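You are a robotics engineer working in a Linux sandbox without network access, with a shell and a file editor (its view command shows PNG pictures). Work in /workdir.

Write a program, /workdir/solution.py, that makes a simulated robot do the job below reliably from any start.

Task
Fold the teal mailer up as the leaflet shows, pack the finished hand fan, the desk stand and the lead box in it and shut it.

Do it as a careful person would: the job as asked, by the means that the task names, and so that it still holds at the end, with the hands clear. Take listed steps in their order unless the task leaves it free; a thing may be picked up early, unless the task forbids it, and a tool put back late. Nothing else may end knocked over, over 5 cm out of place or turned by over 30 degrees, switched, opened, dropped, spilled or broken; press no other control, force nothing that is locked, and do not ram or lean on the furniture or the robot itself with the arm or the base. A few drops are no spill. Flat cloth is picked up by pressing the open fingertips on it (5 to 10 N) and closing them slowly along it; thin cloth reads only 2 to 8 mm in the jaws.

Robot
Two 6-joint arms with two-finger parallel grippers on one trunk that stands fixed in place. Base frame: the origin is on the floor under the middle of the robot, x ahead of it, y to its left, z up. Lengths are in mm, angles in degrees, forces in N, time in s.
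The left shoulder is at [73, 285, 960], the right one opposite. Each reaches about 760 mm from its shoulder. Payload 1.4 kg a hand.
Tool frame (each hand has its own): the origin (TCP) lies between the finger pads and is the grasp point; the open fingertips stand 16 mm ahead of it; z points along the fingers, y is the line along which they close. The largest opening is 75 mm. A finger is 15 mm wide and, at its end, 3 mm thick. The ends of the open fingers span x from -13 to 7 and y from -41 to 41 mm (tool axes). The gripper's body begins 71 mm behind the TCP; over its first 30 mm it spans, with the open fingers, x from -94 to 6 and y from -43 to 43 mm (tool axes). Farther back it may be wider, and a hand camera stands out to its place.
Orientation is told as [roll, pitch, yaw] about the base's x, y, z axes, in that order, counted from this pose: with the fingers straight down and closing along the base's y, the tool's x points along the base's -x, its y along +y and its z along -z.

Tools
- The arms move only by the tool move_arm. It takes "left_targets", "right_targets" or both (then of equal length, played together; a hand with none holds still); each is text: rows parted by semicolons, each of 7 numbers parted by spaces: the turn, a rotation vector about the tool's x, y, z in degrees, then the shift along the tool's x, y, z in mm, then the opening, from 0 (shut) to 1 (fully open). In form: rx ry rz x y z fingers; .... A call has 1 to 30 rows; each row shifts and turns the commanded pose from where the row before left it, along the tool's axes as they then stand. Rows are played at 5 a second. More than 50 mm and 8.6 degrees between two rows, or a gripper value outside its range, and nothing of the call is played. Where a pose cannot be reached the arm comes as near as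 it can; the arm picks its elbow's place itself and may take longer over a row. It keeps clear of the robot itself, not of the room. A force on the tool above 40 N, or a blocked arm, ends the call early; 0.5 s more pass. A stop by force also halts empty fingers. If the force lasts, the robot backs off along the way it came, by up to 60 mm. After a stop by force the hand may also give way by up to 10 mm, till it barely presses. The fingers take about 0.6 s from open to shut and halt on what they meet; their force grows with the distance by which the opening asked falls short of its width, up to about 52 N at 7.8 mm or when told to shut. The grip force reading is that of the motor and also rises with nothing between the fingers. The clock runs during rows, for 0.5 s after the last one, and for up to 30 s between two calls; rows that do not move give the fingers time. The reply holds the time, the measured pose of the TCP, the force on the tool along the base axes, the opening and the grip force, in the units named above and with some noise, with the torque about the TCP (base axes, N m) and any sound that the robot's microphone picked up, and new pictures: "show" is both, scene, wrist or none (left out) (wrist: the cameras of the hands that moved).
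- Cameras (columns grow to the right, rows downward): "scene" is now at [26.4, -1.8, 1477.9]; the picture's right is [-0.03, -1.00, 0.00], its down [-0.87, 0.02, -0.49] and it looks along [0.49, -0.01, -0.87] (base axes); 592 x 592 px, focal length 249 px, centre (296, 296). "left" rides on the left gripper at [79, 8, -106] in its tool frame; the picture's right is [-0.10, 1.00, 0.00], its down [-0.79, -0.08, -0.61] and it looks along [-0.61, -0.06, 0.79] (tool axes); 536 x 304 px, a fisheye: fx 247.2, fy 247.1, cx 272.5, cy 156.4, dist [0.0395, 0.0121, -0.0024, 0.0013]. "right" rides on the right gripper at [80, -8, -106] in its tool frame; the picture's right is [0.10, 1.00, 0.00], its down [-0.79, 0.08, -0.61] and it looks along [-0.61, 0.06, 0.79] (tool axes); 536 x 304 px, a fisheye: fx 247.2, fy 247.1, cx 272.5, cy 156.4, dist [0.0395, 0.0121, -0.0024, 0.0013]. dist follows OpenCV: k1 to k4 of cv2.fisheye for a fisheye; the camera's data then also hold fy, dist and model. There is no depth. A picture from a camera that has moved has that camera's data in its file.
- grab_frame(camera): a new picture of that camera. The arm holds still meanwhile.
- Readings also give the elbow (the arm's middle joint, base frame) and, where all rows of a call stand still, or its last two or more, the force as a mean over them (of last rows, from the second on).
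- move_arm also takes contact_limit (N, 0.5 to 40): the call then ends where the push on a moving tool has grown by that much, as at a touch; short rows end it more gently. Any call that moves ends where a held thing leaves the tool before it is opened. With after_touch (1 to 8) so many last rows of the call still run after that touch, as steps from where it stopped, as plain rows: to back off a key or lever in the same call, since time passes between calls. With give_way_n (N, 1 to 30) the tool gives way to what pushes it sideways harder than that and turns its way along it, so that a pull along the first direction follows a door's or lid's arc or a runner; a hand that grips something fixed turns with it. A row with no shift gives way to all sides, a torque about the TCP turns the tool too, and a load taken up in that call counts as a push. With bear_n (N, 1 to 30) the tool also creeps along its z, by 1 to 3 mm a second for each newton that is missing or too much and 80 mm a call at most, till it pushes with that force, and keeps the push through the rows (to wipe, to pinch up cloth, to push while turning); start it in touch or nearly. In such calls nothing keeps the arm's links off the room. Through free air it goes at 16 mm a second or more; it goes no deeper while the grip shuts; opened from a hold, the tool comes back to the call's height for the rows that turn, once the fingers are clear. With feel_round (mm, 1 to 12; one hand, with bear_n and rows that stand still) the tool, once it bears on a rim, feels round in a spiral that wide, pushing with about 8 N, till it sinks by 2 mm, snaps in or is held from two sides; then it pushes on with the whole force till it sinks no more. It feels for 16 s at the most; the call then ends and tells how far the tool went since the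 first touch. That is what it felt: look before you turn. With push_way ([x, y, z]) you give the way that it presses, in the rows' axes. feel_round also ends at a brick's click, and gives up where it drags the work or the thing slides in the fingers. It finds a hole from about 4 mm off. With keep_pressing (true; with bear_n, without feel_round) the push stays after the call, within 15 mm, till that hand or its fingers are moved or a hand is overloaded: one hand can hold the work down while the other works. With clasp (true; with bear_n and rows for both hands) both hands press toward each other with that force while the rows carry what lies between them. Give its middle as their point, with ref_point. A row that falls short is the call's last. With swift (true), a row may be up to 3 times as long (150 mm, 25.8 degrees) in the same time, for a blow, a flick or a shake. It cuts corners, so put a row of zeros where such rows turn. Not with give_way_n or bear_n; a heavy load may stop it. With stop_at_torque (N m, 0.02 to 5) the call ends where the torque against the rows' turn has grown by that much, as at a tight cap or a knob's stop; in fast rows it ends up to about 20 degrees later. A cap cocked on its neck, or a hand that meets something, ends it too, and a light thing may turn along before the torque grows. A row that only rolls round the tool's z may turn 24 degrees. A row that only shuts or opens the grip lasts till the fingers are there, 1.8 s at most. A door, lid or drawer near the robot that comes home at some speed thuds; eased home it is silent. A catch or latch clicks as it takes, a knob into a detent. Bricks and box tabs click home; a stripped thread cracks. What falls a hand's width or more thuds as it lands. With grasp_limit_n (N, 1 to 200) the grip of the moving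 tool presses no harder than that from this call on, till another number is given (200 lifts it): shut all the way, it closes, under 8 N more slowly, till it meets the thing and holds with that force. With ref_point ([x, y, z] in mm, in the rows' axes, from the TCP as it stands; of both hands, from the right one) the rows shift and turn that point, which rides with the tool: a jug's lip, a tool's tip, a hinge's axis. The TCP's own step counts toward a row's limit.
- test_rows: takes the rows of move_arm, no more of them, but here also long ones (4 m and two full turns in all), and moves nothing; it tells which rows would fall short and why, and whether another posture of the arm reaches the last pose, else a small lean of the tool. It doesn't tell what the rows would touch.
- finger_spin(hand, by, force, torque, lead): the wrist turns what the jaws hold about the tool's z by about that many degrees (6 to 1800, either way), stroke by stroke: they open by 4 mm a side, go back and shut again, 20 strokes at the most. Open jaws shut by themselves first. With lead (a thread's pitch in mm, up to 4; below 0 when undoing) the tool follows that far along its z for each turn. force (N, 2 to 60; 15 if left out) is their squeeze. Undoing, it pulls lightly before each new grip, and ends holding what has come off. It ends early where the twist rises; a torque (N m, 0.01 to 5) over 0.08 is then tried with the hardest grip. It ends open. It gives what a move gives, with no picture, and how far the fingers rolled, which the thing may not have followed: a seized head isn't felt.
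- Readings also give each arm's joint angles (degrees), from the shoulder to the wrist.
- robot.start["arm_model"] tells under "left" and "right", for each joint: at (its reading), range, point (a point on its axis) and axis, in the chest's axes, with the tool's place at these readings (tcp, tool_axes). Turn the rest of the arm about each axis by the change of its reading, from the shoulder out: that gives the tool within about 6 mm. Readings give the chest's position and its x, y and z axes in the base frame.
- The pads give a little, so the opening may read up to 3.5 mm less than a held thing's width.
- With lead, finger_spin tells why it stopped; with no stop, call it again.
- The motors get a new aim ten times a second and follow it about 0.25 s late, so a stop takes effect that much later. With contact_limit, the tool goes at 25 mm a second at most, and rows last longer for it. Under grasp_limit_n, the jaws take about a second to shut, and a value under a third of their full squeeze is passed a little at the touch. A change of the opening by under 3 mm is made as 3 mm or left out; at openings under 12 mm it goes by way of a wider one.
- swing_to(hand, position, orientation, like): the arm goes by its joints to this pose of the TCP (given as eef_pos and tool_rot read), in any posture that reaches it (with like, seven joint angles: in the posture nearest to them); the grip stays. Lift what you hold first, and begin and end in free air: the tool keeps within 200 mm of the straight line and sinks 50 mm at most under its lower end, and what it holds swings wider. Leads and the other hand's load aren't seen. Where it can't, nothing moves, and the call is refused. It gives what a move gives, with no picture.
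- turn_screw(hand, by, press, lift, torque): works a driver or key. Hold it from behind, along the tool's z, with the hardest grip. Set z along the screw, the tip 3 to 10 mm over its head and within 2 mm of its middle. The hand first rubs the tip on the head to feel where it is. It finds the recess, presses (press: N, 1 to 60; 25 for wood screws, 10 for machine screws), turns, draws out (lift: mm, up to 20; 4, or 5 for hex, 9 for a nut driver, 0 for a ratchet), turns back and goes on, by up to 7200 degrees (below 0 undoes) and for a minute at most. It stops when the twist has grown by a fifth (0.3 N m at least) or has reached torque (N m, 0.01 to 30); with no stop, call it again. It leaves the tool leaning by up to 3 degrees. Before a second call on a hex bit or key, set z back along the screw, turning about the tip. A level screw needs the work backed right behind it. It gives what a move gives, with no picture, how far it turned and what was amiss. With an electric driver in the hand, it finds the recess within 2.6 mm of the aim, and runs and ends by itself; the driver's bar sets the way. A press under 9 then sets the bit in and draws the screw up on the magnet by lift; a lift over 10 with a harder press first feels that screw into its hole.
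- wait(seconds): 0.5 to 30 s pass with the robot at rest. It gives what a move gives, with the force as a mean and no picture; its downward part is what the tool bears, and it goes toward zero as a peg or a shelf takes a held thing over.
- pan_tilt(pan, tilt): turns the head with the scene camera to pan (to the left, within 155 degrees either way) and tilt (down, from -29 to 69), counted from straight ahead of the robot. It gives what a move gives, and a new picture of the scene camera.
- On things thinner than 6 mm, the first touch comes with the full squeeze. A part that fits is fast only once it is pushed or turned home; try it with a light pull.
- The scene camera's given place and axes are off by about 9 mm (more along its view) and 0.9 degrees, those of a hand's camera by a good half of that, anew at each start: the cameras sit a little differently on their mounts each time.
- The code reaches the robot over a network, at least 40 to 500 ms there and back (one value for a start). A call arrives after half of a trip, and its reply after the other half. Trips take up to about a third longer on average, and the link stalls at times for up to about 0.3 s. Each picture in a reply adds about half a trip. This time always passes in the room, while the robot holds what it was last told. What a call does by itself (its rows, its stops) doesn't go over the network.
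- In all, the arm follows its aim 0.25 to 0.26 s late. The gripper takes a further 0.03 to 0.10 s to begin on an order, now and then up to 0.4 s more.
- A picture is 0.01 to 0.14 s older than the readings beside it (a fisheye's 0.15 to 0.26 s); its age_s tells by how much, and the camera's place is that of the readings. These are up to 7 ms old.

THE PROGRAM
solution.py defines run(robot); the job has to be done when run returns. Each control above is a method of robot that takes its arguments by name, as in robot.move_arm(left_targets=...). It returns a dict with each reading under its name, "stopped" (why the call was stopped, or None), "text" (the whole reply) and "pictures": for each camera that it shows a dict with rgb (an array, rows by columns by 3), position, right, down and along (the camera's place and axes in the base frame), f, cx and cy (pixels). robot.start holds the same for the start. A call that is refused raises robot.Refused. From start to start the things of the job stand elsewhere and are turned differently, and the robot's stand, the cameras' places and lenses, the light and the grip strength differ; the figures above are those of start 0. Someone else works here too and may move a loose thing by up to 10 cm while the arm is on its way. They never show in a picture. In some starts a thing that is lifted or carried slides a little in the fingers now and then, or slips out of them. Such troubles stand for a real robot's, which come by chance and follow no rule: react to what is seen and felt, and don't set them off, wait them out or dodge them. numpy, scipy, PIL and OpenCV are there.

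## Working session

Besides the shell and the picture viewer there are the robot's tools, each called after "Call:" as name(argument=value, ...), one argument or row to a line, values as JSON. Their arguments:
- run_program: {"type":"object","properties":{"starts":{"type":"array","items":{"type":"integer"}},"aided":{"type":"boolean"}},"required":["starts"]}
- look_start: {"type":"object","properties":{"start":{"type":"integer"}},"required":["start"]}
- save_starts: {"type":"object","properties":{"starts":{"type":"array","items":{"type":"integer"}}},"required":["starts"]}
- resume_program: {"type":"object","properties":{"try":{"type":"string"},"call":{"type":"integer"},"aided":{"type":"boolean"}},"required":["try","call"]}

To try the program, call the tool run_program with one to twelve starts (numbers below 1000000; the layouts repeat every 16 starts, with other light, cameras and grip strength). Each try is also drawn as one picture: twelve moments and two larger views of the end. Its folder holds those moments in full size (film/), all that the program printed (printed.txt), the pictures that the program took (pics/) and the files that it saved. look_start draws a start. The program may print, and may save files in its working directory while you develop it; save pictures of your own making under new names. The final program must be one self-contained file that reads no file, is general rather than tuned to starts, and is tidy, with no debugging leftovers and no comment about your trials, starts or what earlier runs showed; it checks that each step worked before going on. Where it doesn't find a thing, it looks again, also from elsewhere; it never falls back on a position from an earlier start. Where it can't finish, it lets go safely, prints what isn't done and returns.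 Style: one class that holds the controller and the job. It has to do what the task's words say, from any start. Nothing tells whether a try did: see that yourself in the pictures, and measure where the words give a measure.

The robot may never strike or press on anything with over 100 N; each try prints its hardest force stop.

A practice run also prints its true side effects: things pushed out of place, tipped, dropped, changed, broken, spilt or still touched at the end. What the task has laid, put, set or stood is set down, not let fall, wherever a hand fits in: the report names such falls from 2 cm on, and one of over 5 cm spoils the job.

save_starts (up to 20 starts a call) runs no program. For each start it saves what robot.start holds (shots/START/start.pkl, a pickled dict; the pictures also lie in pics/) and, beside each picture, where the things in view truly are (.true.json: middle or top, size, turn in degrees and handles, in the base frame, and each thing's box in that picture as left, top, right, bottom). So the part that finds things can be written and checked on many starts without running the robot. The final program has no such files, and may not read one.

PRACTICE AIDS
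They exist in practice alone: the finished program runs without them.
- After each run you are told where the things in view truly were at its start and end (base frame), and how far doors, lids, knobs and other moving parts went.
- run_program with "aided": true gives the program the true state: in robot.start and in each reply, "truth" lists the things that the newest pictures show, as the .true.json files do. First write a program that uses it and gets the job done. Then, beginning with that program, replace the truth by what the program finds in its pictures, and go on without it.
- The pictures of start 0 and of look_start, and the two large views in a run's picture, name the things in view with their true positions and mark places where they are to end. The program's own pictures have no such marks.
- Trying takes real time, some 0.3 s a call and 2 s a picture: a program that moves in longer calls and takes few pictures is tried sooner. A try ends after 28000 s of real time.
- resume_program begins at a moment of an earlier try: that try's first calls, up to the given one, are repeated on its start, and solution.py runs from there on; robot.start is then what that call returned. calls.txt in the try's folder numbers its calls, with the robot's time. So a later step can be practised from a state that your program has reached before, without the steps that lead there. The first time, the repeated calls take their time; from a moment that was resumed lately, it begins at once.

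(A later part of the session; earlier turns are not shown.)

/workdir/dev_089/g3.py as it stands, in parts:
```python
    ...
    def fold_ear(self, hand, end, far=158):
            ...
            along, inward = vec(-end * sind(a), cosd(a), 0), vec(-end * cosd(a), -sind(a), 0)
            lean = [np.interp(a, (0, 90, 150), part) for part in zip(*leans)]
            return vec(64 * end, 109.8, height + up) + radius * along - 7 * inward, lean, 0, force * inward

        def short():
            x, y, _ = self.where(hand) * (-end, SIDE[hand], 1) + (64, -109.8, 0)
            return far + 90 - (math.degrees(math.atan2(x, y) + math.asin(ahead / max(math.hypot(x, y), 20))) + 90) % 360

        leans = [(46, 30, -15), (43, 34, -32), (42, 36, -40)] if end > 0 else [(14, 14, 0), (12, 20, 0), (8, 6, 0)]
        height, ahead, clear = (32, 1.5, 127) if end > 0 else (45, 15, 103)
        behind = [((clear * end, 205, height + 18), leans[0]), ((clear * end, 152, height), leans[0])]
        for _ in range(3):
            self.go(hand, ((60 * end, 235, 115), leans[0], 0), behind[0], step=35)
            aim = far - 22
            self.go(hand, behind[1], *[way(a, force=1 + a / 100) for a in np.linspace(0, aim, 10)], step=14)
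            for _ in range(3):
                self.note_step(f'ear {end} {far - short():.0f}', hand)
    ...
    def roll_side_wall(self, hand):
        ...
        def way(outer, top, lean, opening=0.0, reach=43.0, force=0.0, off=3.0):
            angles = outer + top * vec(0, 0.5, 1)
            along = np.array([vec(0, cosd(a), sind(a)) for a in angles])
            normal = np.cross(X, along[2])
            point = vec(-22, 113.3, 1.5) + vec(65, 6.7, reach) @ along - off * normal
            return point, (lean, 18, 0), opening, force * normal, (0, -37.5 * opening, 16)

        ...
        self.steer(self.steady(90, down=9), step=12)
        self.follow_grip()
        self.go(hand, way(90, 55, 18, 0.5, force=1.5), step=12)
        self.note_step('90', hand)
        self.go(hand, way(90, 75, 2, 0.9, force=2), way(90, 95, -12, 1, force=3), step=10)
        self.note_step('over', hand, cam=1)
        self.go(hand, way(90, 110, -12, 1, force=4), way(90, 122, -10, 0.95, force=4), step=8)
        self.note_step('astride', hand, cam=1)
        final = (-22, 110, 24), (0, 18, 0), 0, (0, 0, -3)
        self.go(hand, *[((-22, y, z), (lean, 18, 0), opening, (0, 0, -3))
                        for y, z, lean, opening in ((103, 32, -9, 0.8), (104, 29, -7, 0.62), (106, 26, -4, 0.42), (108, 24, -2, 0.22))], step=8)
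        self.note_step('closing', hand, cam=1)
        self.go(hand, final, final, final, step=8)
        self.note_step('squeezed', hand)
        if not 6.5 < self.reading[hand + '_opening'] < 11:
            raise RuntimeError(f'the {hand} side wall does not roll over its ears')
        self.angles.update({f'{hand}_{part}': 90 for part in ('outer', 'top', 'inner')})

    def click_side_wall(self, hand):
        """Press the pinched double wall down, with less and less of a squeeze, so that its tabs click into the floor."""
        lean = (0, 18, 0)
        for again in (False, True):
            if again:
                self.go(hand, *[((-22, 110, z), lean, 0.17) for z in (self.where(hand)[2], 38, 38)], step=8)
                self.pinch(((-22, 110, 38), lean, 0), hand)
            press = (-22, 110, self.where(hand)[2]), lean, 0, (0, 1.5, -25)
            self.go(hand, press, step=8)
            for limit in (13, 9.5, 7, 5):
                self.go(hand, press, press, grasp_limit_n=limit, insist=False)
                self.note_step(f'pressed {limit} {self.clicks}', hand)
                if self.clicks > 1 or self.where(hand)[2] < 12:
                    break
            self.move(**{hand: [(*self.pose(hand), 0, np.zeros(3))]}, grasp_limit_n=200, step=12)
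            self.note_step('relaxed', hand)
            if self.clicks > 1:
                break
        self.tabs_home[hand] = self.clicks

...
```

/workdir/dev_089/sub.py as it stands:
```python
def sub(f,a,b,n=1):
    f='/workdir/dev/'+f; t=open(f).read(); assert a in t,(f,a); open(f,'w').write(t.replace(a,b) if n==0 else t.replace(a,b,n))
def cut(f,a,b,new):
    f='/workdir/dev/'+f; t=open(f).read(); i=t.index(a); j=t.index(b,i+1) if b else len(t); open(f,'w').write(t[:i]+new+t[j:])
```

```bash
cd /workdir; cat dev/g2.py | sed -n 16,330p
```

```text
    def hold(self, hand, point, lean, force=11):
        """Press the box's floor down with the shut fingertips."""
        x, y = point
        self.go(hand, ((x, y + 40, 100), lean, 0), step=40)
        if not self.angles:
            self.locate()
        self.land(hand, (x, y, 3), lean, 0, TIP)
        self.go(hand, ((x, y, 3), lean, 0, (0, 0, -force)), step=6)
        self.held = hand, (x, y), lean, force

    def let_go(self):
        hand, (x, y), lean, _ = self.held
        self.go(hand, ((x, y, 3), lean), ((x, y + 40, 100), lean), step=35)
        self.held = None

    def land(self, hand, point, lean, opening, spot, force=4):
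        """Bring a spot of the tool down on what lies at a point, slowly at the end."""
        point, free = vec(*point), (0, 0, 0)
        self.go(hand, (point + 28 * Z, lean, opening, free, spot), step=22)
        self.go(hand, (point + 11 * Z, lean, opening, free, spot), step=9)
        self.go(hand, (point, lean, opening, (0, 0, -force), spot), step=3.5)

    def pry_wing(self, hand, lean, force):
        """Bend a flat wing by a fingertip that presses on its cut edge, so that it stays a little off the table."""
        def way(a, push, beyond=0.0):
            return vec(206, 101.7, 0) + (56.3 + beyond) * vec(0, cosd(a), sind(a)), lean, 1, push, OUTER_TIP

        self.land(hand, way(0, 0, 8)[0], lean, 1, OUTER_TIP, 1.5)
        self.go(hand, way(0, -2.5 * Z, 5), way(0, -force * Y - 2.5 * Z), step=4)
        self.go(hand, *[way(a, -force * (1 - a / 90) * Y + Z * min(a / 8, 1.5)) for a in np.linspace(0, 26, 9)[1:]], step=4)
        self.call('wait', seconds=1)
        self.note_step('pried', hand, OUTER_TIP)
        self.go(hand, way(22, -0.4 * force * Y), way(18, (0, 0, 0), 14), step=6)
        self.note_step('left', hand, OUTER_TIP)
        self.go(hand, ((206, 170, 58), lean, 1, (0, 0, 0), OUTER_TIP))

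    def scoop_wing(self, hand, lean):
        """Get the outer finger under a wing and raise it between the two."""
        def way(a, push, radius):
            return vec(206, 101.7, 0) + radius * vec(0, cosd(a), sind(a)), lean, 0.4, push, (0, 15, 16)

        self.land(hand, way(0, 0, 65)[0], lean, 0.4, (0, 15, 16), 1.5)
        self.go(hand, way(0, -2 * Z, 59), way(0, -5 * Y - 2 * Z, 54), step=4)
        self.go(hand, *[way(a, (a / 14 - 5) * Y + Z * min(a / 8, 1.5), 54 - a / 4.5) for a in np.linspace(0, 48, 9)[1:]], step=4)
        self.note_step('scooped', hand, (0, 15, 16))

    def carry(self, x, y, yaw, grip):
        """Slide the mailer to a place with both hands, which are on it at the given waypoints."""
        def spots():
            return np.array([self.to_base(self.where(hand))[:2] for hand in HANDS])

        first, start = spots(), np.r_[self.origin[:2], self.yaw]
        aim = now = start
        for _ in range(3):
            rest = vec(x, y, yaw) - now
            if np.linalg.norm(rest * (1, 1, 3)) < 6:
                break
            ways = {hand: [] for hand in HANDS}
            for *place, self.yaw in np.linspace(aim, aim + rest, 2 + int(abs(rest[2]) / 6))[1:]:
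                self.origin = vec(*place, TABLE)
                for hand in HANDS:
                    p, R, opening, push = grip(hand)
                    drag = p - (ways[hand] or [self.goal[hand]])[-1][0]
                    ways[hand].append((p, R, opening, push + 3.5 * drag / (np.linalg.norm(drag) + 2)))
            self.move(**ways, step=10)
            aim, last = aim + rest, spots()
            spin = np.angle(complex(*(last[1] - last[0])) / complex(*(first[1] - first[0])), deg=True)
            now = np.r_[last.mean(0) + turn(Z, spin)[:2, :2] @ (start[:2] - first.mean(0)), start[2] + spin]
            self.debug('carried', now)
        self.origin, self.yaw = vec(*now[:2], TABLE), now[2]
        self.move(**{hand: [grip(hand)] for hand in HANDS}, step=10)

    def both(self, *points, **options):
        return self.move(**{hand: [self.way(hand, *point) for point in points] for hand in HANDS}, **options)

    def slide_box(self, x, y, yaw):
        """Slide the mailer over the table under the shut fingertips of both hands."""
        def way(hand, out, height, force=0):
            lean = turn(Z, -SIDE[hand] * self.yaw) @ leaning(20, 5, 78)
            return self.way(hand, (along[hand], 150 + out, height), lean, 0, -force * Z)

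        def both(*points, step):
            self.move(**{hand: [way(hand, *point) for point in points] for hand in HANDS}, step=step)

        most = -15 if self.angles.get('back') else 105
        along = {hand: np.clip(305 - self.to_base((0, 150 * SIDE[hand], 0))[0], -15, most) for hand in HANDS}
        both((50, 110), step=40)
        self.locate()
        both((0, 32), step=22)
        both((0, 15), step=9)
        both((0, 3, 5), step=3.5)
        self.carry(x, y, yaw, lambda hand: way(hand, 0, 3, 5))
        both((0, 3), (50, 110), step=25)
        self.locate()
        self.note_step('slid', 'left')

    def place_box(self, place):
        """Slide the mailer till it lies at a place, a little askew: raising the lid will draw it round."""
        yaw = -3 * SIDE[self.first]
        for _ in range(3):
            if np.linalg.norm(self.origin - place) < 14 and abs(self.yaw - yaw) < 4:
                return
            self.slide_box(*place[:2], yaw)

    def relax(self, hand):
        """Take the hand's present pose as its goal, so that it no longer pulls."""
        self.move(**{hand: [(*self.pose(hand), None, np.zeros(3))]})

    @staticmethod
    def on_wing(wall, wing, twist, opening=0.0, push=(0, 0, 0), back=0.0, lid=0.0, lag=0.0, farther=0.0):
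        """The waypoint of a hand that has the lid by a wing, at these angles of back wall and wing.

        The hand may lag behind the lid's turn, and hold it farther from its crease than is usual.
        """
        R = turn(Z, -twist) @ turn(X, -90) @ DOWN
        point = vec(np.interp(twist, (0, 21), (73, 56)) + farther, 101.7, 0)
        point = point + turn(X, wing) @ ((36 if twist < -5 else 26) * Y - back * R[:, 2])
        T = turn(Y, -wall - lid)
        return (vec(64 + 65 * cosd(wall), 0, 1.5 + 65 * sind(wall)) + T @ point,
                turn(Y, lag) @ T @ turn(X, wing) @ R, opening, push, (0, 0, 4))

    @staticmethod
    def on_front_wall(wall, opening=0.0, push=(0, 0, 0), back=0.0, tilt=0.0, flat=0.0):
        """The waypoint of a hand that has the front wall, with the floor tilted up about the back wall's crease."""
        R = turn(Y, tilt + wall - 90) @ leaning(33, 0, 90)
        point = vec(64, 0, 1.5) + turn(Y, tilt) @ (vec(-128, 68, 0) + 44 * vec(-cosd(wall - flat), 0, sind(wall - flat)))
        return point - back * R[:, 2], R, opening, push, (0, 0, 4)

    def pinch(self, point, *hands, widest=6):
        """Shut the fingers at a waypoint, and tell whether card is between them."""
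        self.move(**{hand: [self.way(hand, *point)] * 4 for hand in hands}, grasp_limit_n=200)
        if min(self.reading[hand + '_grasp_force'] for hand in hands) < 15:
            self.call('wait', seconds=1)
        return all(1 < self.reading[hand + '_opening'] < widest for hand in hands)

    def take_wing(self, hand):
        """Pry up one of the lid's wings and pinch it."""
        way = self.on_wing
        self.hold(OTHER[hand], (190, 70), (25, 15, 60))
        twist = np.interp(self.origin[0], (315, 385), (-12, -20))
        steep = way(0, 73, twist)[1]
        for force in (10.5, 0, 12, 0, 9, 13):
            self.go(hand, ((197, 170, 70), steep, 1, (0, 0, 0), OUTER_TIP), step=40)
            if force:
                self.pry_wing(hand, steep, force)
            self.scoop_wing(hand, steep)
            self.go(hand, way(0, 58, twist, 0.2, back=14), way(0, 58, twist, 0.2), step=6)
            if self.pinch(way(0, 58, twist), hand):
                self.note_step('pinch', hand)
                self.let_go()
                return twist
            self.go(hand, way(0, 58, twist, 0.4, back=40), step=15)
            self.locate()
        raise RuntimeError('the wing was missed')

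    def lift_lid(self, hand, twist):
        """Raise lid and back wall so far that the wing can be taken anew, with the hand turned for the rest."""
        way = self.on_wing
        self.go(hand, *[way(a, np.interp(a, (20, 45, 65), (58, 45, 32)), twist,
                            push=min(a / 25, 2 + a / 60) * vec(-sind(a), 0, cosd(a))) for a in np.linspace(5, 64, 12)], step=12)
        self.call('wait', seconds=3)
        self.note_step('bw 64', hand)
        self.go(hand, way(45, 33, twist), way(27, 33, twist), *[way(26, 33, twist, 0.4, back=back) for back in (0, 0, 55)], step=14)
        self.angles.update({'back': 21, 'lid': 3, hand + '_wing': 28})

    def pinch_wing(self, hand, twist):
        """Look how the raised lid stands, and pinch its wing."""
        def way(opening=0.0, back=0.0):
            wall, wing, lid = (self.angles[name] for name in ('back', hand + '_wing', 'lid'))
            return self.on_wing(wall, max(wing, 4), twist, opening, back=back, lid=lid)

        for _ in range(3):
            self.go(hand, ((110 - max(self.angles['back'] - 30, 0), 270, 165), (45, 10, 20), 0.6), step=35)
            self.locate(back=8, lid=5, **{hand + '_wing': 8})
            self.go(hand, way(0.6, 60), step=35)
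            self.go(hand, way(0.6), step=14)
            self.settle(hand, within=4, tries=2)
            if self.pinch(way(), hand):
                self.note_step('wing again', hand)
                return
            self.go(hand, way(0.6), way(0.6), way(0.6, 60), step=14)
        raise RuntimeError('the wing was missed')

    def round_crease(self, hand):
        """The distance and the angle of a hand's pinch from the back wall's crease."""
        x, _, z = self.where(hand, (0, 0, 4)) - (64, 0, 1.5)
        return math.hypot(x, z), math.degrees(math.atan2(z, x))

    def bend_back_wall(self, hand, twist, far, back, kink):
        """Bend the back wall by the pinched wing, hold it there, and let it come back.

        The hand pushes along the arc only, and lags in its turn, so that the lid's crease stays straight;
        it lags by so much more as that crease is kinked.
        """
        def way(wall, force=0.0, down=0.0, lag=0.0):
            return self.on_wing(wall, np.interp(wall, (45, 65, 90, 150), (28, 18, 2, -12)), twist,
                                push=force * vec(-sind(wall), 0, cosd(wall)) - down * Z, lag=lag, farther=farther)

        radius, start = self.round_crease(hand)
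        farther = np.clip(radius - 65 - np.interp(twist, (0, 21), (73, 56)), -10, 10)
        extra, walls = 0.0, np.arange(far, start + 4, -6)[::-1]
        for part in np.array_split(walls, math.ceil(len(walls) / 4)):
            self.go(hand, *[way(a, np.interp(a, (25, 60, 90), (1.5, 4, 5)) + extra, np.interp(a, (70, 100, 125, 155), (0, 1.5, 1.5, 6)),
                                np.interp(a, (40, 100), (0, 10)) + kink) for a in part], step=12)
            extra = np.clip(extra + 0.4 * (part[-1] - self.round_crease(hand)[1]), -2, 5)
            self.note_step(f'bw {part[-1]:.0f} at {self.round_crease(hand)[1]:.0f} {extra:.1f}', hand)
        if far > 120:
            self.go(hand, way(far + 3, 7.5 + max(extra, 0) / 2, 7, 10 + kink), step=8)
        self.call('wait', seconds=6 if far > 120 else 3)
        self.note_step('held', hand)
        self.go(hand, *[way(a, max(a - 100, 0) / 15, 1.0, max(a - 90, 0) / 8) for a in np.linspace(far - 10, back, 5)], step=18)
        self.angles.update({'back': back - 4, 'lid': 4, hand + '_wing': 0 if far > 120 else 20})
        self.note_step('back', hand)

    def hold_floor(self, hand):
        self.hold(hand, (4, 166), (23, 18, -50), 15)

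    def raise_back_wall(self, hand):
        """Bend the back wall half way up, so that the mailer can lie farther from the robot for the rest."""
        twist = self.take_wing(hand)
        self.hold_floor(OTHER[hand])
        self.lift_lid(hand, twist)
        twist = np.interp(self.origin[0], (315, 385), (14, 2))
        self.pinch_wing(hand, twist)
        self.bend_back_wall(hand, twist, 90, 48, max(self.angles['lid'] - 5, 0))
        self.go(hand, *[self.on_wing(48, 26, twist, 0.5, back=back) for back in (0, 0, 60)], step=16)
        self.locate(back=10, lid=5, **{hand + '_wing': 10})
        if self.origin[0] < self.work[0] - 22 or abs(self.yaw) > 8:
            self.let_go()
            self.note_step('half up', hand)
            self.place_box(self.work)
            self.hold_floor(OTHER[hand])
        self.pinch_wing(hand, 21)

    def overbend_back_wall(self, hand):
        """Bend the back wall so far that it springs back to about upright; the hand keeps the wing.

        Where the lid's crease has given way instead, the next bend takes that out, and a last one evens the lid.
        """
        for far in (158, 162, 162, 162):
            kink = max(self.angles['lid'] - 5, 0)
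            self.bend_back_wall(hand, 21, far, 90, kink)
            self.locate(back=15, lid=15)
            if self.angles['back'] > 74 and self.angles['lid'] < 16:
                if kink > 18:
                    self.bend_back_wall(hand, 21, 135, 90, -12)
                return
        raise RuntimeError('the back wall does not stay up')
```

```bash
cd /workdir; cat dev/g5.py
```

```text
    # ------------------------------------------------------------------ shutting

    @staticmethod
    def on_lid(lid, point):
        """A point of the lid's frame (from its crease outward, left, inward) in the box frame."""
        return vec(64.5, 0, 66.5) + turn(Y, -90 - lid) @ point

    def hold_side_wall(self, hand):
        """Pinch a finished side wall from above."""
        lean = (0, 25, 0)
        for _ in range(3):
            self.go(hand, ((-55, 200, 130), lean, 0.4), step=35)
            if not self.locate():
                raise RuntimeError('the box does not stand as it should')
            self.go(hand, ((-48, 112, 95), lean), step=30)
            self.go(hand, ((-40, 112, 72), lean), ((-30, 111, 40), lean), step=14)
            if self.pinch(((-30, 110, 40), lean, 0), hand, widest=13):
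                self.note_grip(hand, hinged=False)
                self.note_step('side wall', hand)
                return
            self.leave_side_wall(hand)
        raise RuntimeError('the side wall was missed')

    def fold_flap(self, hand):
        """Pinch the tuck flap from its side and fold it in, while the lid leans back."""
        def way(lid, flap, opening=0.0, force=0.0, back=0.0):
            R = turn(Z, -8) @ turn(X, -90) @ DOWN
            point = vec(124.7, 0, 0) + turn(Y, -flap) @ (vec(24, 58, 0) - back * R[:, 2])
            return self.on_lid(lid, point), turn(Y, -90 - lid - flap) @ R, opening, force * vec(cosd(lid), 0, sind(lid))

        for _ in range(4):
            self.go(hand, ((45, 260, 215), (60, 10, 10), 0.7), step=35)
            self.locate(lid=5, flap=10)
            lid, flap = self.angles['lid'] + 0.5 * (self.angles['back'] - 90), self.angles['flap']
            if flap > 52:
                return
            flap *= flap > 15
            self.go(hand, way(lid, flap, 0.7, back=70), step=35)
            self.go(hand, way(lid, flap, 0.7), step=14)
            if self.pinch(way(lid, flap), hand):
                self.note_step('flap', hand)
                self.go(hand, *[way(-a / 5.5, a, force=2 + a / 35) for a in np.linspace(flap, 118, 7)[1:]], step=14)
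                self.call('wait', seconds=4)
                self.note_step('held', hand)
                self.go(hand, way(-8, 90, force=2), way(0, 68), step=16)
                lid, flap, self.angles['flap'] = 0, 64, 67
            self.go(hand, *[way(lid, flap, 0.45, back=back) for back in (0, 0, 0, 75)], step=16)
        raise RuntimeError('the tuck flap does not stay folded')

    def at_wing(self, wing, opening=0.0, back=0.0):
        """The waypoint of a hand that pinches a wing of the upright lid."""
        R = turn(X, max(wing, 9)) @ turn(Z, -14) @ turn(X, -90) @ DOWN
        point = vec(70, 101.7, 0) + turn(X, wing) @ vec(0, 34, 0) - back * R[:, 2]
        return self.on_lid(1, point), turn(Y, -91) @ R, opening, -Z * (opening == 0)

    def fold_wings(self):
        """Pinch both wings, and bend each in turn past square while the other hand holds the box."""
        def as_seen(*stages):
            return {hand: [self.way(hand, *way(min(self.angles[hand + '_wing'], 70), *stage)) for stage in stages] for hand in HANDS}

        def arc(start, end):
            return [way(wing) for wing in np.linspace(start, end, 5)[1:]]

        way = self.at_wing
        for far in (112, 116, 120, None):
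            self.both(((0, 270, 170), (45, 10, 20), 0.6), step=35)
            self.locate(left_wing=12, right_wing=12, lid=6)
            wings = self.angles['left_wing'], self.angles['right_wing']
            if min(wings) > (57 if far else 50):
                return
            if not far:
                raise RuntimeError('the wings do not stay folded')
            self.move(**as_seen((0.6, 60)), step=35)
            self.move(**as_seen((0.6,)), step=14)
            self.move(**as_seen(*[(0,)] * 5), grasp_limit_n=200)
            self.two('wings')
            if all(1 < self.reading[hand + '_opening'] < 6 for hand in HANDS):
                self.both(*arc(np.clip(max(wings), 5, 55), 55), step=14)
                for hand in HANDS:
                    self.go(hand, *arc(55, far), step=14)
                    self.call('wait', seconds=4)
                    self.two('held')
                    self.go(hand, *arc(far, 62), step=14)
                self.angles.update(left_wing=62, right_wing=62)
            self.move(**as_seen((0.6,), (0.6,), (0.6,), (0.6, 55)), step=14)

    def astride(self, lid, wing, width=55, force=0.0, press=0.0, out=0.0, lean=15):
        """The waypoint of a hand that has one finger on a wing and the other on the back of the lid."""
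        R = turn(X, -lean) @ turn(Z, -45) @ np.column_stack([X, Z, -Y])
        point = vec(88, 101.7 + out, 0) + turn(X, wing) @ vec(0, 35, -1.5)
        T = turn(Y, -90 - lid)
        return self.on_lid(lid, point), T @ R, width / 75, T @ vec(0, -force, press), (5, width / 2 + 1, 16)

    def tuck_wings(self):
        """Hold both wings in and draw the lid down; tells whether they are caught inside the side walls."""
        way = self.astride
        self.both(way(2, 65, out=45), step=30)
        self.both(way(2, 65, force=1), way(2, 80, force=3), way(2, 98, force=5, lean=18), step=8)
        self.two('in')
        self.both(way(8, 98, 42, 5, 1, lean=20), way(20, 98, 40, 5, 2, lean=22), step=8)
        self.two('20')
        self.both(way(32, 98, 40, 5, 2, lean=25), way(42, 98, 40, 5, 2.5, lean=25), step=8)
        self.two('42')
        self.both(way(56, 110, 40, 2, 2, lean=25), way(66, 110, 40, 2, 2.5, lean=25), step=8)
        self.call('wait', seconds=3)
        self.two('66')
        self.both(way(50, 100, 52, lean=25), way(42, 70, 55, out=35, lean=25), step=12)
        self.both(((-10, 230, 190), (20, 10, 80), 0.8), step=30)
        self.angles.update(left_wing=86, right_wing=86, lid=30)
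        self.origin = self.to_base((-20, 0, 0))
        self.locate(left_wing=8, right_wing=8, lid=10, flap=10)
        return self.angles['lid'] > 18

    def look_from_side(self):
        """Fit the angles of lid and flap to a picture from the left hand, which sees them edge on."""
        self.go('left', ((-10, 215, 115), (20, 5, 85), 1), ((-10, 215, 115), (20, 5, 85)), step=30)
        scene, side, place = self.shot('scene'), self.shot('left'), (self.origin, self.yaw)
        for lid, flap in ((self.angles['lid'], self.angles['flap']), (35, 68), (68, 100), (90, 90)):
            self.origin, self.yaw = place
            self.angles.update(lid=lid, flap=flap)
            if self.locate(scene) and self.locate(side, lid=12, flap=10):
                return
        raise RuntimeError('the lid does not stand as it should')

    def on_flap(self, lid, along, width, force=0.0, press=0.0):
        """The waypoint of the left hand with one finger on the tuck flap and the other on the back of the lid."""
        push = turn(Y, -90 - lid) @ (-force * unit((along, 0, 18)) + press * Z)
        return self.way('left', self.on_lid(lid, vec(along, 0, 36)), (17, max(lid - 45, 21 - lid / 2), 90), width / 75, push,
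                        (0, -width / 2 - 1, 16))

    def on_top(self, lid, rake, width, press=0.0, off=0.0):
        """The waypoint of the left hand with its rear finger on the lid, and leaning by the rake from square to it."""
        return self.way('left', self.on_lid(lid, vec(70, 0, -2 - off)), (12, lid - 90 + rake, 90), width / 75,
                        turn(Y, -90 - lid) @ (press * Z), (0, width / 2 + 1, 16))

    def tuck_flap(self):
        """Bend the flap in till it passes the front wall, while the other hand backs the box, and press the lid home."""
        def backstop(force):
            return self.way('right', (73, 11, 40), lean, 0, (-force, 0, 0))

        def found():
            x, _, z = self.where('left', (0, -27, 16)) - self.on_lid(0, (0, 0, 0))
            return math.hypot(x, z), math.degrees(math.atan2(-x, z)) - 19

        way, lean, start = self.on_flap, (51, -5, 25), self.angles['lid'] - 6
        behind = [self.way('right', point, lean, 0) for point in ((90, 170, 110), (100, 22, 48))]
        above = self.way('left', (-20, 130, 210), (20, 10, 90), 0.72)
        self.move(left=[above, way(start - 12, 152, 54)], right=behind, step=30)
        self.move(left=[way(start, 152, 54), way(max(start + 8, 42), 150, 54, press=1)], right=[backstop(0), backstop(0.5)], step=9)
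        self.note_step('A', 'left')
        start = max(start + 8, 43)
        self.move(left=[way(start, 130, 54, 2, 1), way(start + 2, 106, 52, 5, 1.5)], right=[backstop(1.5), backstop(2.5)], step=8)
        for lid in np.linspace(start + 4, 72, 5):
            self.origin = self.to_base((np.clip(self.where('right')[0] - 73, -4, 4), 0, 0))
            self.move(left=[way(lid, 106, 52, 6.5, 2)], step=8)
            self.settle('left', within=4, most=7)
            self.note_step(f'{lid:.0f} {np.round(found())} {self.where("right")} {self.trim["left"]}', 'left', (0, -27, 16))
        radius, lid = found()
        self.trim['left'] = np.zeros(6)
        if radius < 121 and lid > 65:
            self.move(left=[self.on_top(73, 30, 58, 2.5), self.on_top(75, 12, 72, 3)], right=[backstop(0)], step=8)
            self.note_step('turned', 'left', (0, 37, 16))
            self.move(left=[self.on_top(82, 3, 75, 4), self.on_top(90, -5, 75, 7)], step=8)
            self.call('wait', seconds=5)
            self.note_step('pressed', 'left', (0, 38, 16))
            self.move(left=[self.on_top(90, -5, 75), self.on_top(90, -5, 75, off=45)], step=10)
            self.angles.update(lid=88, flap=90)
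        else:
            self.move(left=[way(lid - 10, 110, 52, 4), way(45, 150, 56), way(25, 155, 60)], right=[backstop(0)], step=10)
            self.angles.update(lid=38, flap=70)
        self.move(left=[above], right=behind[::-1], step=25)
        self.note_step('off', 'left')

    def shut_lid(self):
        """Tuck the flap in, till the lid is seen to stay down."""
        for _ in range(4):
            self.look_from_side()
            self.note_step('side view', 'left')
            if self.angles['lid'] > 84:
                return
            if self.angles['lid'] > 64:
                self.press_lid()
            elif self.angles['flap'] > 50:
                self.tuck_flap()
        raise RuntimeError('the lid does not stay shut')

    def press_lid(self):
        """Press home a lid whose flap is already behind the front wall."""
        lean = (15, 0, 30)
        self.go('left', ((-30, 120, 150), lean, 0), ((-30, 10, 140), lean), step=25)
        self.go('left', ((-25, 0, 110), lean), ((-30, 0, 68), lean, 0, (0, 0, -3)), ((-30, 0, 68), lean, 0, (0, 0, -9)), step=8)
        self.call('wait', seconds=5)
        self.go('left', ((-30, 0, 100), lean), ((-30, 150, 150), lean), step=20)
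        self.angles.update(lid=88, flap=90)
```

```bash
cd /workdir; python3 - <<'E'
exec(open('/workdir/dev/sub.py').read())
sub('g3.py','[(14, 14, 0), (12, 20, 0), (8, 6, 0)]','[(14, 14, 0), (20, 28, 0), (24, 18, 0)]')
sub('g3.py','return point, (lean, 18, 0), opening, force * normal','return point, (lean, 18 + top / 30, 0), opening, force * normal')
sub('g3.py','final = (-22, 110, 24), (0, 18, 0), 0, (0, 0, -3)','final = (-22, 110, 24), (0, 22, 0), 0, (0, 0, -3)')
sub('g3.py','*[((-22, y, z), (lean, 18, 0), opening','*[((-22, y, z), (lean, 22, 0), opening')
sub('g3.py',"""        lean = (0, 18, 0)
        for again""","""        lean = (0, 22, 0)
        for again""")
E
python3 dev/mock.py | tail -5; python3 dev/final.py /tmp/clean.py; awk 'length>120' /tmp/clean.py | wc -l; awk '{print length}' /tmp/clean.py | sort -n | tail -3; wc /tmp/clean.py; cat dev/final.py; cat dev/g4.py
```

```text
right 45 375 485 {'lift_lid': (-9, 219), 'bend_back_wall': (-1, 35), 'leave_side_wall': (31, 14, 9.2, 'block', 'tf', [-18.0, -99.0, 60.0]), 'lay': (19, 136, 0.0, 'f-root', 'fw', [-17.0, -2.0, 26.0]), 'fold_flap': (7, 194), 'tuck_wings': (2, 173), 'tuck_flap': (3, 215)}
unused methods set() unused attrs set()
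unknown self. set()
unused top set()
1808 lines; longest [136, 143, 144, 145, 149] over 120: 36
36
144
145
149
 1807 12062 96163 /tmp/clean.py
#!/usr/bin/env python3
# builds the clean solution.py (or the file named) from dev/g*.py
import glob,re,ast,sys,builtins
src=''.join(open(f).read() for f in sorted(glob.glob('/workdir/dev/g[0-8].py')))
hook=re.compile(r'\s*self\.(note_step|two|items|mark|debug|located|spotted|seated|traced)\(')
lines=[l for l in src.split('\n') if not hook.match(l)]
src='\n'.join(lines).rstrip('\n')+'\n\n\ndef run(robot):\n    MailerJob(robot).do_job()\n'
src=re.sub(r'([^\n])\n(    (?:def |@staticmethod))',lambda m:m.group(0) if re.search(r'(@staticmethod|:|""")$',src[:m.start()+1].rsplit('\n',1)[-1]) and True else m.group(1)+'\n\n'+m.group(2),src)
tree=ast.parse(src)
open(sys.argv[1] if len(sys.argv)>1 else '/workdir/solution.py','w').write(src)
# unused names
attrs={n.attr for n in ast.walk(tree) if isinstance(n,ast.Attribute) and isinstance(n.ctx,ast.Load)}
names={n.id for n in ast.walk(tree) if isinstance(n,ast.Name) and isinstance(n.ctx,ast.Load)}
cls=[n for n in tree.body if isinstance(n,ast.ClassDef)][0]
methods={f.name for f in cls.body if isinstance(f,ast.FunctionDef)}
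stored={n.attr for n in ast.walk(tree) if isinstance(n,ast.Attribute) and isinstance(n.ctx,ast.Store)}
print('unused methods',methods-attrs-{'__init__'},'unused attrs',stored-attrs)
print('unknown self.',{n.attr for n in ast.walk(tree) if isinstance(n,ast.Attribute) and isinstance(n.value,ast.Name) and n.value.id=='self'}-methods-stored)
top={n.name for n in tree.body if isinstance(n,(ast.FunctionDef,ast.ClassDef))}|{t.id for n in tree.body if isinstance(n,ast.Assign) for t in ast.walk(n) if isinstance(t,ast.Name) and isinstance(t.ctx,ast.Store)}|{(a.asname or a.name) for n in tree.body if isinstance(n,(ast.Import,ast.ImportFrom)) for a in n.names}
print('unused top',top-names-{'run'})
for f in [n for n in tree.body if isinstance(n,ast.FunctionDef)]+[n for n in cls.body if isinstance(n,ast.FunctionDef)]:
    st={n.id for n in ast.walk(f) if isinstance(n,ast.Name) and isinstance(n.ctx,ast.Store)}|{a.arg for n in ast.walk(f) if isinstance(n,ast.arguments) for a in n.args+n.kwonlyargs+[x for x in (n.vararg,n.kwarg) if x]}|{n.name for n in ast.walk(f) if isinstance(n,(ast.FunctionDef,ast.ExceptHandler)) and n is not f and n.name}
    ld={n.id for n in ast.walk(f) if isinstance(n,ast.Name) and isinstance(n.ctx,ast.Load)}
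    if st-ld-{'_','self'}: print(f.name,'unused',st-ld-{'_','self'})
    if ld-st-top-set(dir(builtins)): print(f.name,'UNDEFINED',ld-st-top-set(dir(builtins)))
print(len(src.split('\n')),'lines; longest',sorted(map(len,src.split('\n')))[-5:],'over 120:',sum(len(l)>120 for l in src.split('\n')))

    # ------------------------------------------------------------------ the things

    def travel(self, hand, *points, **options):
        """Go through waypoints in straight lines, turning the hand the way that its joints allow."""
        way, (p0, R0) = [], self.goal[hand]
        for p, R, *rest in points:
            q0, q1 = self.joints_for(hand, p0, R0), self.joints_for(hand, p, R)
            if abs(q1[5] - q0[5]) > 70:
                way += [(p0 + t * (p - p0), forward(hand, q0 + t * (q1 - q0))[1], *rest) for t in (1 / 3, 2 / 3)]
            way.append((p, R, *rest))
            p0, R0 = p, R
        return self.move(**{hand: way}, **{'step': 35, **options})

    @staticmethod
    def grasp(name, flip, pitch, roll):
        """The TCP's pose in a thing's own frame; the fan's x points to the end of its handle."""
        R = turn(X, roll) @ turn(Z, 180 * flip) @ turn(Y, pitch) @ DOWN
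        along = max(2, -8 + 38 * math.tan(math.radians(38 + pitch if flip else -pitch))) if name == FAN else 0
        return vec(along, 0, 7 + (12 if name == FAN else 3) * abs(sind(roll))) - 16 * R[:, 2], R

    def reaches(self, name, way, place, axes):
        """Whether the arm gets to a thing that lies so, with this way (flip, pitch, roll) of holding it."""
        p, R = self.grasp(name, *way)
        p, R = place + axes @ p, axes @ R
        if (name, way) in self.awkward or (p + HAND_CORNERS @ R.T)[:, 2].min() < TABLE + 20 or off_trunk(p, R) < 20:
            return False
        return min(slack(TAKER[name], p - self.error[TAKER[name]][6:9] + up * Z, R) for up in (0, 60)) > 6

    def packing_grasp(self, name, place, axes):
        """The way to hold a thing that lies so for laying it in the box; None where the arm cannot."""
        pitch = 0 if name == FAN else -20
        return next((way for way in ((0, pitch, 0), (1, pitch, 0)) if self.reaches(name, way, place, axes)), None)

    def take(self, name, way):
        """Pick a thing up; where that fails, its place is known anew."""
        def above(back, up=0):
            (place, axes), (p, R) = self.places[name], self.grasp(name, *way)
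            return place + axes @ (p - back * R[:, 2] + up * Z), axes @ R

        def stayed(limit):
            place, axes = self.places[name]
            return (self.refit(name, self.shot(hand)) and np.linalg.norm(self.places[name][0] - place) < limit
                    and np.linalg.norm(to_rotvec(self.places[name][1] @ axes.T)) < limit)

        hand, opening, hover = TAKER[name], (WIDTH[name] + (13 if name in self.cramped else 28)) / 75, above(60, 20)
        reply = self.travel(hand, (*hover, 1.0, np.zeros(3)), hover)
        if not reply['stopped'] and stayed(25):
            p, R = above(0)
            reply = self.move(**{hand: [(*above(45, 5), opening), (p, R)]}, step=10, insist=False, contact_limit=12)
            if reply['stopped']:
                self.cramped ^= {name}
            elif stayed(11):
                self.settle(hand)
                self.move(**{hand: [(p, R, 0)] * 5}, grasp_limit_n=SQUEEZE[name])
                self.note_step('shut', hand)
                self.carried, self.seat = name, self.grasp(name, *way)
                if self.holds(name) and self.bear(name, (p + LIFT * Z, R), step=12):
                    return True
                self.carried = None
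                if self.reading[hand + '_opening'] > 15:
                    self.move(**{hand: [(p, R)]}, step=8, insist=False, contact_limit=6)
                self.move(**{hand: [(*self.goal[hand], opening)] * 3})
            self.move(**{hand: [hover]}, step=20)
        if 'out of reach' in reply['text']:
            self.awkward.add((name, way))
        self.search(name)
        return False

    def holds(self, name):
        return -6 < self.reading[TAKER[name] + '_opening'] - WIDTH[name] < 8

    def bear(self, name, *points, **options):
        """Carry a thing through waypoints; tells whether it is still in the hand."""
        reply = self.travel(TAKER[name], *points, **options)
        return self.holds(name) and 'left the tool' not in (reply['stopped'] or '')

    def in_the_way(self, name):
        """The map of where a thing would hinder the mailer or the hands that slide and fold it."""
        if 'left_inner' in self.angles:
            return grown(footprint(self.mailer()), 16)
        swept = placed(folded({}), self.work, np.eye(3))
        for t in np.linspace(0, 1, 7):
            swept += placed(folded({}), self.origin + t * (self.flat_place() - self.origin), turn(Z, self.yaw * (1 - t)))
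        hands = [block(-400, 85, -430, 430), block(0, 300, -245, 245)] if name == FAN else [block(-400, 80, -372, 372), block(0, 300, -200, 200)]
        return footprint(placed(hands, self.work, np.eye(3))) | grown(footprint(swept), 4)

    def flat_place(self):
        """Where the blank has room while its lid still lies on the table."""
        return np.minimum(self.work, (self.far - 326, 999, TABLE))

    def parking(self, name):
        """A way to hold a thing, and a pose out of the way to which that takes it and from which it can be packed."""
        taken = grown(self.in_the_way(name), 3) | ~grown(self.free, -4) | grown(footprint(self.others(name)), 6)
        folded_up = 'left_inner' in self.angles
        best, spots = np.linalg.norm(GROUND - (450, 320 * SIDE[TAKER[name]], TABLE), axis=-1), []
        fingers = block(-20, 20, -WIDTH[name] / 2 - 16, WIDTH[name] / 2 + 16)
        for yaw in range(-180, 180, 15):
            room = cv2.filter2D(taken.astype(np.float32), -1, stencil(SHAPES[name] + [fingers], yaw)) < 0.5
            far = np.where(room, best, np.inf)
            spot = GROUND.reshape(-1, 3)[far.argmin()], turn(Z, yaw)
            way = self.packing_grasp(name, *spot)
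            if room.any() and (way or not folded_up):
                spots.append((far.min() + 25 * abs(sind(yaw)) + (40 * way[0] * (name == FAN) if way else 1000), yaw, spot))
        spots = [spot for _, _, spot in sorted(spots)]
        ways = sorted(itertools.product((0, 1), range(-50, 51, 5), range(-25, 26, 5)),
                      key=lambda way: 12 * way[0] * (name == FAN) + abs(way[1] + 5) + 1.5 * abs(way[2]))
        return next(((way, spot) for way in ways if self.reaches(name, way, *self.places[name])
                     for spot in spots if self.reaches(name, way, *spot)), None)

    def look_at_seat(self, name):
        """See how a carried thing sits in the fingers; tells by how many degrees it has turned in them."""
        def seat(x):
            return start[0] + (x[0], 0, x[1]), turn(Y, x[2]) @ start[1]

        def solids(x):
            axes = R @ seat(x)[1].T
            return placed(SHAPES[name], p - axes @ seat(x)[0], axes)

        hand, start = TAKER[name], self.seat
        picture = self.shot(hand)
        p, R = self.true_pose(hand, picture['joints'], self.error[hand], picture['lag'])
        x, shown, belied = fit_shape(picture, 'lilac', solids, np.zeros(3), vec(8, 3, 6),
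                                     grown(self.covered(picture, self.others(name)), 8))
        self.seated(name, x, shown, belied, solids, (p, R))
        if shown < 0.15 or belied > 0.45 * shown:
            return 0.0
        self.seat = seat(x)
        return abs(x[2])

    def carrying(self, place, axes, opening=0.0, push=(0, 0, 0)):
        """The waypoint that has the carried thing at this pose."""
        return place + axes @ self.seat[0], axes @ self.seat[1], opening, vec(*push)

    def put_down(self, name, place, axes):
        """Set the carried thing on the table, and look where it has come to lie."""
        hand, way = TAKER[name], self.carrying
        arrived = self.bear(name, way(place + LIFT * Z, axes), step=28)
        if arrived:
            self.look_at_seat(name)
            arrived = (self.bear(name, way(place + 12 * Z, axes), step=12)
                       and self.bear(name, way(place - Z, axes, push=-1.5 * Z), step=5))
        self.carried, self.places[name] = None, (place, axes)
        if arrived:
            p, R, *_ = way(place, axes)
            self.move(**{hand: [way(place, axes)] + [(p + Z, R, (WIDTH[name] + 28) / 75)] * 3})
            self.move(**{hand: [(p - 60 * R[:, 2] + 20 * Z, R, 1), ()]}, step=20)
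        if not (arrived and self.refit(name, self.shot(hand))):
            self.search(name)

    def set_aside(self, name):
        """Move a thing out of the way, turned so that it is easy to take from there; tells whether there was room."""
        plan = self.parking(name)
        if plan is None:
            return False
        self.debug('aside', name, plan[0], self.places[name][0], plan[1][0], round(to_rotvec(plan[1][1])[2]))
        if self.take(name, plan[0]):
            self.put_down(name, *plan[1])
        self.note_step('aside', TAKER[name])
        return True

    def clear_room(self):
        """Set aside the things that lie where the mailer is to be folded."""
        for _ in range(12):
            names = [name for name in SHAPES if (footprint(self.thing(name)) & self.in_the_way(name)).sum() > 3]
            if not names:
                return
            if not any(self.set_aside(name) for name in names):
                break
        raise RuntimeError('there is no room to fold the mailer')

    def lay(self, name, flip):
        """Lay the carried thing in the box: the fan along the front wall, the others along the back wall.

        The hand leans toward the robot on its way, to keep clear of the lid.
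        """
        def way(x, y, z, tilt, opening=0.0, push=(0, 0, 0)):
            return self.carrying(self.to_base((x, y, z)), self.axes() @ turn(Y, -tilt) @ level, opening, push)

        hand, side, (x, y) = TAKER[name], SIDE[TAKER[name]], BERTH[name]
        level, opening = turn(Z, 180 * flip - 90 * side), (WIDTH[name] + (3 if name == FAN else 9)) / 75
        if name == FAN:
            over, down = [(-12, 235, 95, 13), (-10, y, 95, 13)], [(-12, y, 72, 10), (-18, y, 44, 5), (-20, y, 26, 3), (x, y, 13, 1)]
            rest, away = (x, y, 3, 0), [(x, y, 40, 4), (x, y, 100, 13)]
        else:
            over, down = [(-15, -190, 90, 15), (-10, y, 90, 28), (14, y, 60, 28)], [(x - 2, y, 26, 28)]
            rest, away = (x, y, 12, 28), [(30, y, 40, 28), (-5, y, 100, 28)]
        start, axes = self.to_box(self.places[name][0]), self.places[name][1]
        height = 92 if abs(start[0]) < 64 and abs(start[1]) < 113 else 45
        out = [self.carrying(self.to_base((start[0], across, height)), axes)
               for across in (start[1], side * max(side * start[1], 300))]
        beside = -12, 300 * side, 45, 0
        if not self.bear(name, *out, way(*beside)):
            return
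        for _ in range(3):
            self.locate()
            if self.look_at_seat(name) > 14:
                break
            if not self.bear(name, *[way(*point) for point in over]):
                return
            self.settle(hand)
            self.note_step('over', hand, cam=1)
            self.items()
            if not (self.bear(name, *[way(*point) for point in down], step=11)
                    and self.bear(name, way(*rest, push=-2 * Z), step=5)):
                return
            self.note_step('down', hand)
            if self.pose(hand)[0][2] < way(*rest)[0][2] + 9:
                self.carried, self.places[name] = None, (self.to_base((x, y, 0)), self.axes() @ level)
                self.move(**{hand: [way(*rest, opening)] * 3 + [way(*point, opening) for point in away]}, step=16)
                self.go(hand, ((-40, 190, 120), (0, 18, 70)), ((-30, 280, 130), (0, 10, 70)), step=35)
                return
            if not self.bear(name, *[way(*point) for point in (down[0], *over[::-1], beside)], step=20):
                return
        if height > 90:
            self.put_down(name, self.to_base((-12, 300 * side, 0)), self.axes() @ level)
        elif self.bear(name, out[-1]):
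            self.put_down(name, *self.places[name])

    def in_berth(self, name):
        """Whether a thing lies in its part of the box."""
        corners = self.to_box(np.vstack(self.thing(name)))
        low, high = (-70, 32) if name == FAN else (8, 72)
        return low < corners[:, 0].min() and corners[:, 0].max() < high and np.abs(corners[:, 1]).max() < 108

    def pack(self, name):
        """Take a thing and lay it in the box, till it is seen to lie there."""
        for _ in range(8):
            if self.in_berth(name):
                return
            way = self.packing_grasp(name, *self.places[name])
            if way is None:
                if not self.set_aside(name):
                    break
            elif self.take(name, way):
                self.lay(name, way[0])
                lost, self.carried = self.carried, None
                picture = self.shot('scene')
                self.locate(picture)
                if lost or not self.refit(name, picture):
                    self.search(name)
                self.items()
        raise RuntimeError(f'the {name} could not be packed')
```

```bash
cd /workdir; cp /tmp/clean.py /tmp/clean_before.py; for f in dev/g[0-7].py; do awk -v f=$f 'length>120 {print f":"NR":"$0}' $f; done | grep -v "note_step\|self.debug"; cat dev/g6.py | sed -n 1,62p;  cat dev/g6.py | sed -n 109,200p
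```

```text
dev/g0.py:321:        change = np.linalg.solve(slope @ slope.T + 2 * np.eye(len(x)), slope @ misses(share - now) + 2 * (guess - x) / spread)
dev/g1.py:95:                rows[hand] += [(*between(a, b, t), b[2], a[3] + t * (b[3] - a[3])) for t in np.linspace(0, 1, count + 1)[1:]]
dev/g1.py:136:            reply = self.call('move_arm', **{hand + '_targets': as_rows(path[first:last + 1]) for hand, path in paths.items()},
dev/g1.py:138:            short = re.findall(r'(left|right) hand out of reach.*?\(row (\d+):.*?short by ([\d.]+) mm and ([\d.]+)', reply['text'])
dev/g1.py:163:                self.play({hand: [self.aim(hand, *self.goal[hand], self.opening[hand], push * t) for t in (0.3, 0.7, 1)]})
dev/g1.py:302:                lever = np.cross(J[3:].T, (picture['view'][0] - forward(picture['name'], picture['joints'])[0]) / 1000).T
dev/g1.py:303:                J = np.vstack([self.axes().T @ (J[:3] + lever) * 17.45, self.axes().T @ J[3:]]) * vec(.05, .07, .06, .35, .22, .25)
dev/g1.py:321:                    out.append((project(picture, place, view, np.array([[7, -39, 16], [7, 39, 16]])) - tips[hand]).ravel() / 0.5)
dev/g1.py:392:            self.table_colour[camera] = np.median(np.vstack([self.round_blank(*s) for s in sights if s[0]['name'] == camera]), 0)
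dev/g2.py:46:        self.go(hand, *[way(a, -force * (1 - a / 90) * Y + Z * min(a / 8, 1.5)) for a in np.linspace(0, 26, 9)[1:]], step=4)
dev/g2.py:60:        self.go(hand, *[way(a, (a / 14 - 5) * Y + Z * min(a / 8, 1.5), 54 - a / 4.5) for a in np.linspace(0, 48, 9)[1:]], step=4)
dev/g2.py:142:        point = vec(64, 0, 1.5) + turn(Y, tilt) @ (vec(-128, 68, 0) + 44 * vec(-cosd(wall - flat), 0, sind(wall - flat)))
dev/g2.py:176:                            push=min(a / 25, 2 + a / 60) * vec(-sind(a), 0, cosd(a))) for a in np.linspace(5, 64, 12)], step=12)
dev/g2.py:179:        self.go(hand, way(45, 33, twist), way(27, 33, twist), *[way(26, 33, twist, 0.4, back=back) for back in (0, 0, 55)], step=14)
dev/g2.py:219:            self.go(hand, *[way(a, np.interp(a, (25, 60, 90), (1.5, 4, 5)) + extra, np.interp(a, (70, 100, 125, 155), (0, 1.5, 1.5, 6)),
dev/g2.py:227:        self.go(hand, *[way(a, max(a - 100, 0) / 15, 1.0, max(a - 90, 0) / 8) for a in np.linspace(far - 10, back, 5)], step=18)
dev/g3.py:60:        self.go(hand, *[way(90 - (90 - bend) * t / tilt, tilt=t, push=(0, 0, 9 * t / tilt - 9)) for t in np.linspace(tilt, 0, 5)[1:]], step=12)
dev/g3.py:120:            self.go(hand, *[way(a, -4, 21, push=2 * vec(-sind(a), 0, cosd(a)), lid=lid) for a in np.linspace(80, far, 4)], step=12)
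dev/g3.py:124:            self.go(hand, way(84, 0, 21, 0.8, back=65), ((50, 230, 160), (55, 15, 10), 0.8), ((0, 280, 120), (52, 10, 0), 0), step=25)
dev/g3.py:161:                        for y, z, lean, opening in ((103, 32, -9, 0.8), (104, 29, -7, 0.62), (106, 26, -4, 0.42), (108, 24, -2, 0.22))], step=8)
dev/g3.py:170:        """Press the pinched double wall down, with less and less of a squeeze, so that its tabs click into the floor."""
dev/g3.py:212:        self.go(other, self.on_front_wall(90, 0.3), self.on_front_wall(90, 0.3), self.on_front_wall(90, 0.3, back=50), step=20)
dev/g3.py:221:            ((-36, 111, 48), lean), ((-50, 112, 88), lean), ((-50, 200, 105), lean), ((-30, 280, 130), (0, 10, 70), 1))] for hand in hands}, step=18)
dev/g4.py:84:            swept += placed(folded({}), self.origin + t * (self.flat_place() - self.origin), turn(Z, self.yaw * (1 - t)))
dev/g4.py:85:        hands = [block(-400, 85, -430, 430), block(0, 300, -245, 245)] if name == FAN else [block(-400, 80, -372, 372), block(0, 300, -200, 200)]
dev/g4.py:104:                spots.append((far.min() + 25 * abs(sind(yaw)) + (40 * way[0] * (name == FAN) if way else 1000), yaw, spot))
dev/g4.py:183:            over, down = [(-12, 235, 95, 13), (-10, y, 95, 13)], [(-12, y, 72, 10), (-18, y, 44, 5), (-20, y, 26, 3), (x, y, 13, 1)]
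dev/g5.py:60:            return {hand: [self.way(hand, *way(min(self.angles[hand + '_wing'], 70), *stage)) for stage in stages] for hand in HANDS}
dev/g5.py:129:        return self.way('left', self.on_lid(lid, vec(along, 0, 36)), (17, max(lid - 45, 21 - lid / 2), 90), width / 75, push,
dev/g5.py:138:        """Bend the flap in till it passes the front wall, while the other hand backs the box, and press the lid home."""
dev/g5.py:150:        self.move(left=[way(start, 152, 54), way(max(start + 8, 42), 150, 54, press=1)], right=[backstop(0), backstop(0.5)], step=9)
dev/g5.py:153:        self.move(left=[way(start, 130, 54, 2, 1), way(start + 2, 106, 52, 5, 1.5)], right=[backstop(1.5), backstop(2.5)], step=8)
dev/g5.py:170:            self.move(left=[way(lid - 10, 110, 52, 4), way(45, 150, 56), way(25, 155, 60)], right=[backstop(0)], step=10)
dev/g5.py:192:        self.go('left', ((-25, 0, 110), lean), ((-30, 0, 68), lean, 0, (0, 0, -3)), ((-30, 0, 68), lean, 0, (0, 0, -9)), step=8)
dev/g6.py:23:        return np.nan_to_num(sample(mask.astype(np.float32), project(picture, *picture['view'], GROUND + height * Z))) > 0.5
dev/g6.py:100:        fits = [fit_shape(picture, 'lilac', lambda x: placed(SHAPES[name], *pose(x)), np.r_[place[:2], to_rotvec(axes)[2]],

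    # ------------------------------------------------------------------ finding

    def classify(self, picture):
        """Tell bare table, teal card and lilac apart by their colours against the table's.

        For the last two, each pixel gets its share of that colour, and whether that share tells anything.
        """
        rgb = cv2.GaussianBlur(picture['rgb'].astype(np.float32), (0, 0), 0.7)
        r, g, b = np.moveaxis(rgb / self.table_colour[picture['name']], -1, 0)
        red, blue = (r - g) / (r + g + 0.1), (b - g) / (b + g + 0.1)
        table = ((np.abs(red) < 0.04) | (rgb[..., 0] > 245) & (red < 0)) & (np.abs(blue) < 0.045) & (g > 0.3)
        card = (red < -0.22) & (blue < 0.145)
        lilac = (red + blue > 0.15) & (red > -0.06) & (red < 0.09) & (g > 0.2)
        picture['table'] = table
        picture['card'] = np.clip(-red / 0.3 - 0.1, 0, 1), table | card | grown(table, 2) & grown(card, 2)
        rest = table | card
        share = np.clip(np.where(grown(card, 2), 1 + red / 0.3, blue / 0.15 - 0.15), 0, 1)
        picture['lilac'] = np.where(rest, 0, np.where(lilac, 1, share)), rest | lilac | grown(rest, 2) & grown(lilac, 2)

    @staticmethod
    def ground_map(picture, mask, height=0.0):
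        return np.nan_to_num(sample(mask.astype(np.float32), project(picture, *picture['view'], GROUND + height * Z))) > 0.5

    @staticmethod
    def covered(picture, solids):
        return paint([project(picture, *picture['view'], solid) for solid in solids], picture['table'].shape) > 0

    def mailer(self):
        return placed(folded(self.angles), self.origin, self.axes())

    def thing(self, name):
        return placed(SHAPES[name], *self.places[name])

    def locate(self, picture=None, **doubts):
        """Fit the mailer's place, and the angles of the creases that are named with their doubts, to a picture.

        Tells whether the picture bears the fit out.
        """
        def solids(x):
            return placed(folded(dict(zip(names, x[3:]))), vec(*x[:2], TABLE), turn(Z, x[2]))

        def fit(*shift):
            guess = np.r_[np.r_[self.origin[:2], self.yaw] + shift, [self.angles.get(name, 0) for name in names]]
            spread = np.r_[(25, 25, 8) if whole else (6, 2, 1), [doubts.get(name, 2.5) for name in names]]
            return fit_shape(picture, 'card', solids, guess, spread, self.other_teal if whole else None)

        picture = picture or self.shot('scene')
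        whole = picture['name'] == 'scene'
        names = list({**{name: 0 for name, angle in self.angles.items() if angle}, **doubts})
        fits = [fit(0, 0, 0)]
        if whole and fits[0][2] > 0.11:
            fits += [fit(*shift) for shift in np.vstack([np.eye(3), -np.eye(3)]) * (70, 70, 25)]
        x, shown, belied = min(fits, key=lambda found: found[2] / (found[1] + 0.1))
        self.origin, self.yaw = vec(*x[:2], TABLE), x[2]
        if whole and self.angles.get('front'):
            self.origin = self.to_base((-3, 0, 0))           # the front wall's shaded foot does not show as teal
        self.angles.update({name: angle for name, angle in zip(names, x[3:]) if name in doubts})
        self.located(shown, belied, doubts)
        return shown > 0.08 and belied < 0.13

    def survey(self):
    def spot(self, name, picture, region):
        """Look for a thing anywhere in a region of the table."""
        lilac = (picture['lilac'][0] > 0.5) & ~grown(self.covered(picture, self.others(name)), 3)
        score, place, yaw = best_match(self.ground_map(picture, lilac, 18) & region, SHAPES[name], range(-180, 180, 10))
        return score > 0.3 and self.refit(name, picture, (place, turn(Z, yaw)), (place, turn(Z, yaw + 180)))

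    def search(self, name):
        """Look for a thing with the arms out of the view, and then with the hands' cameras."""
        self.rise(*HANDS)
        self.park(*HANDS)
        region = grown(self.free, 12)
        if self.spot(name, self.shot('scene'), region):
            return
        for hand in (TAKER[name], OTHER[TAKER[name]]):
            for x, y in ((330, 400), (330, 200)):
                self.move(**{hand: [(vec(x, y * SIDE[hand], 1010), DOWN), ()]}, step=45)
                if self.spot(name, self.shot(hand), region):
                    return
            self.park(hand)
        raise RuntimeError(f'the {name} was not found')

    def rise(self, *hands):
        """Take hands straight up, out of what stands on the table."""
        self.move(**{hand: [(np.maximum(p, (-999, -999, TABLE + 170)), R, None, np.zeros(3))]
                     for hand in hands for p, R in [self.goal[hand]]}, step=35)
```

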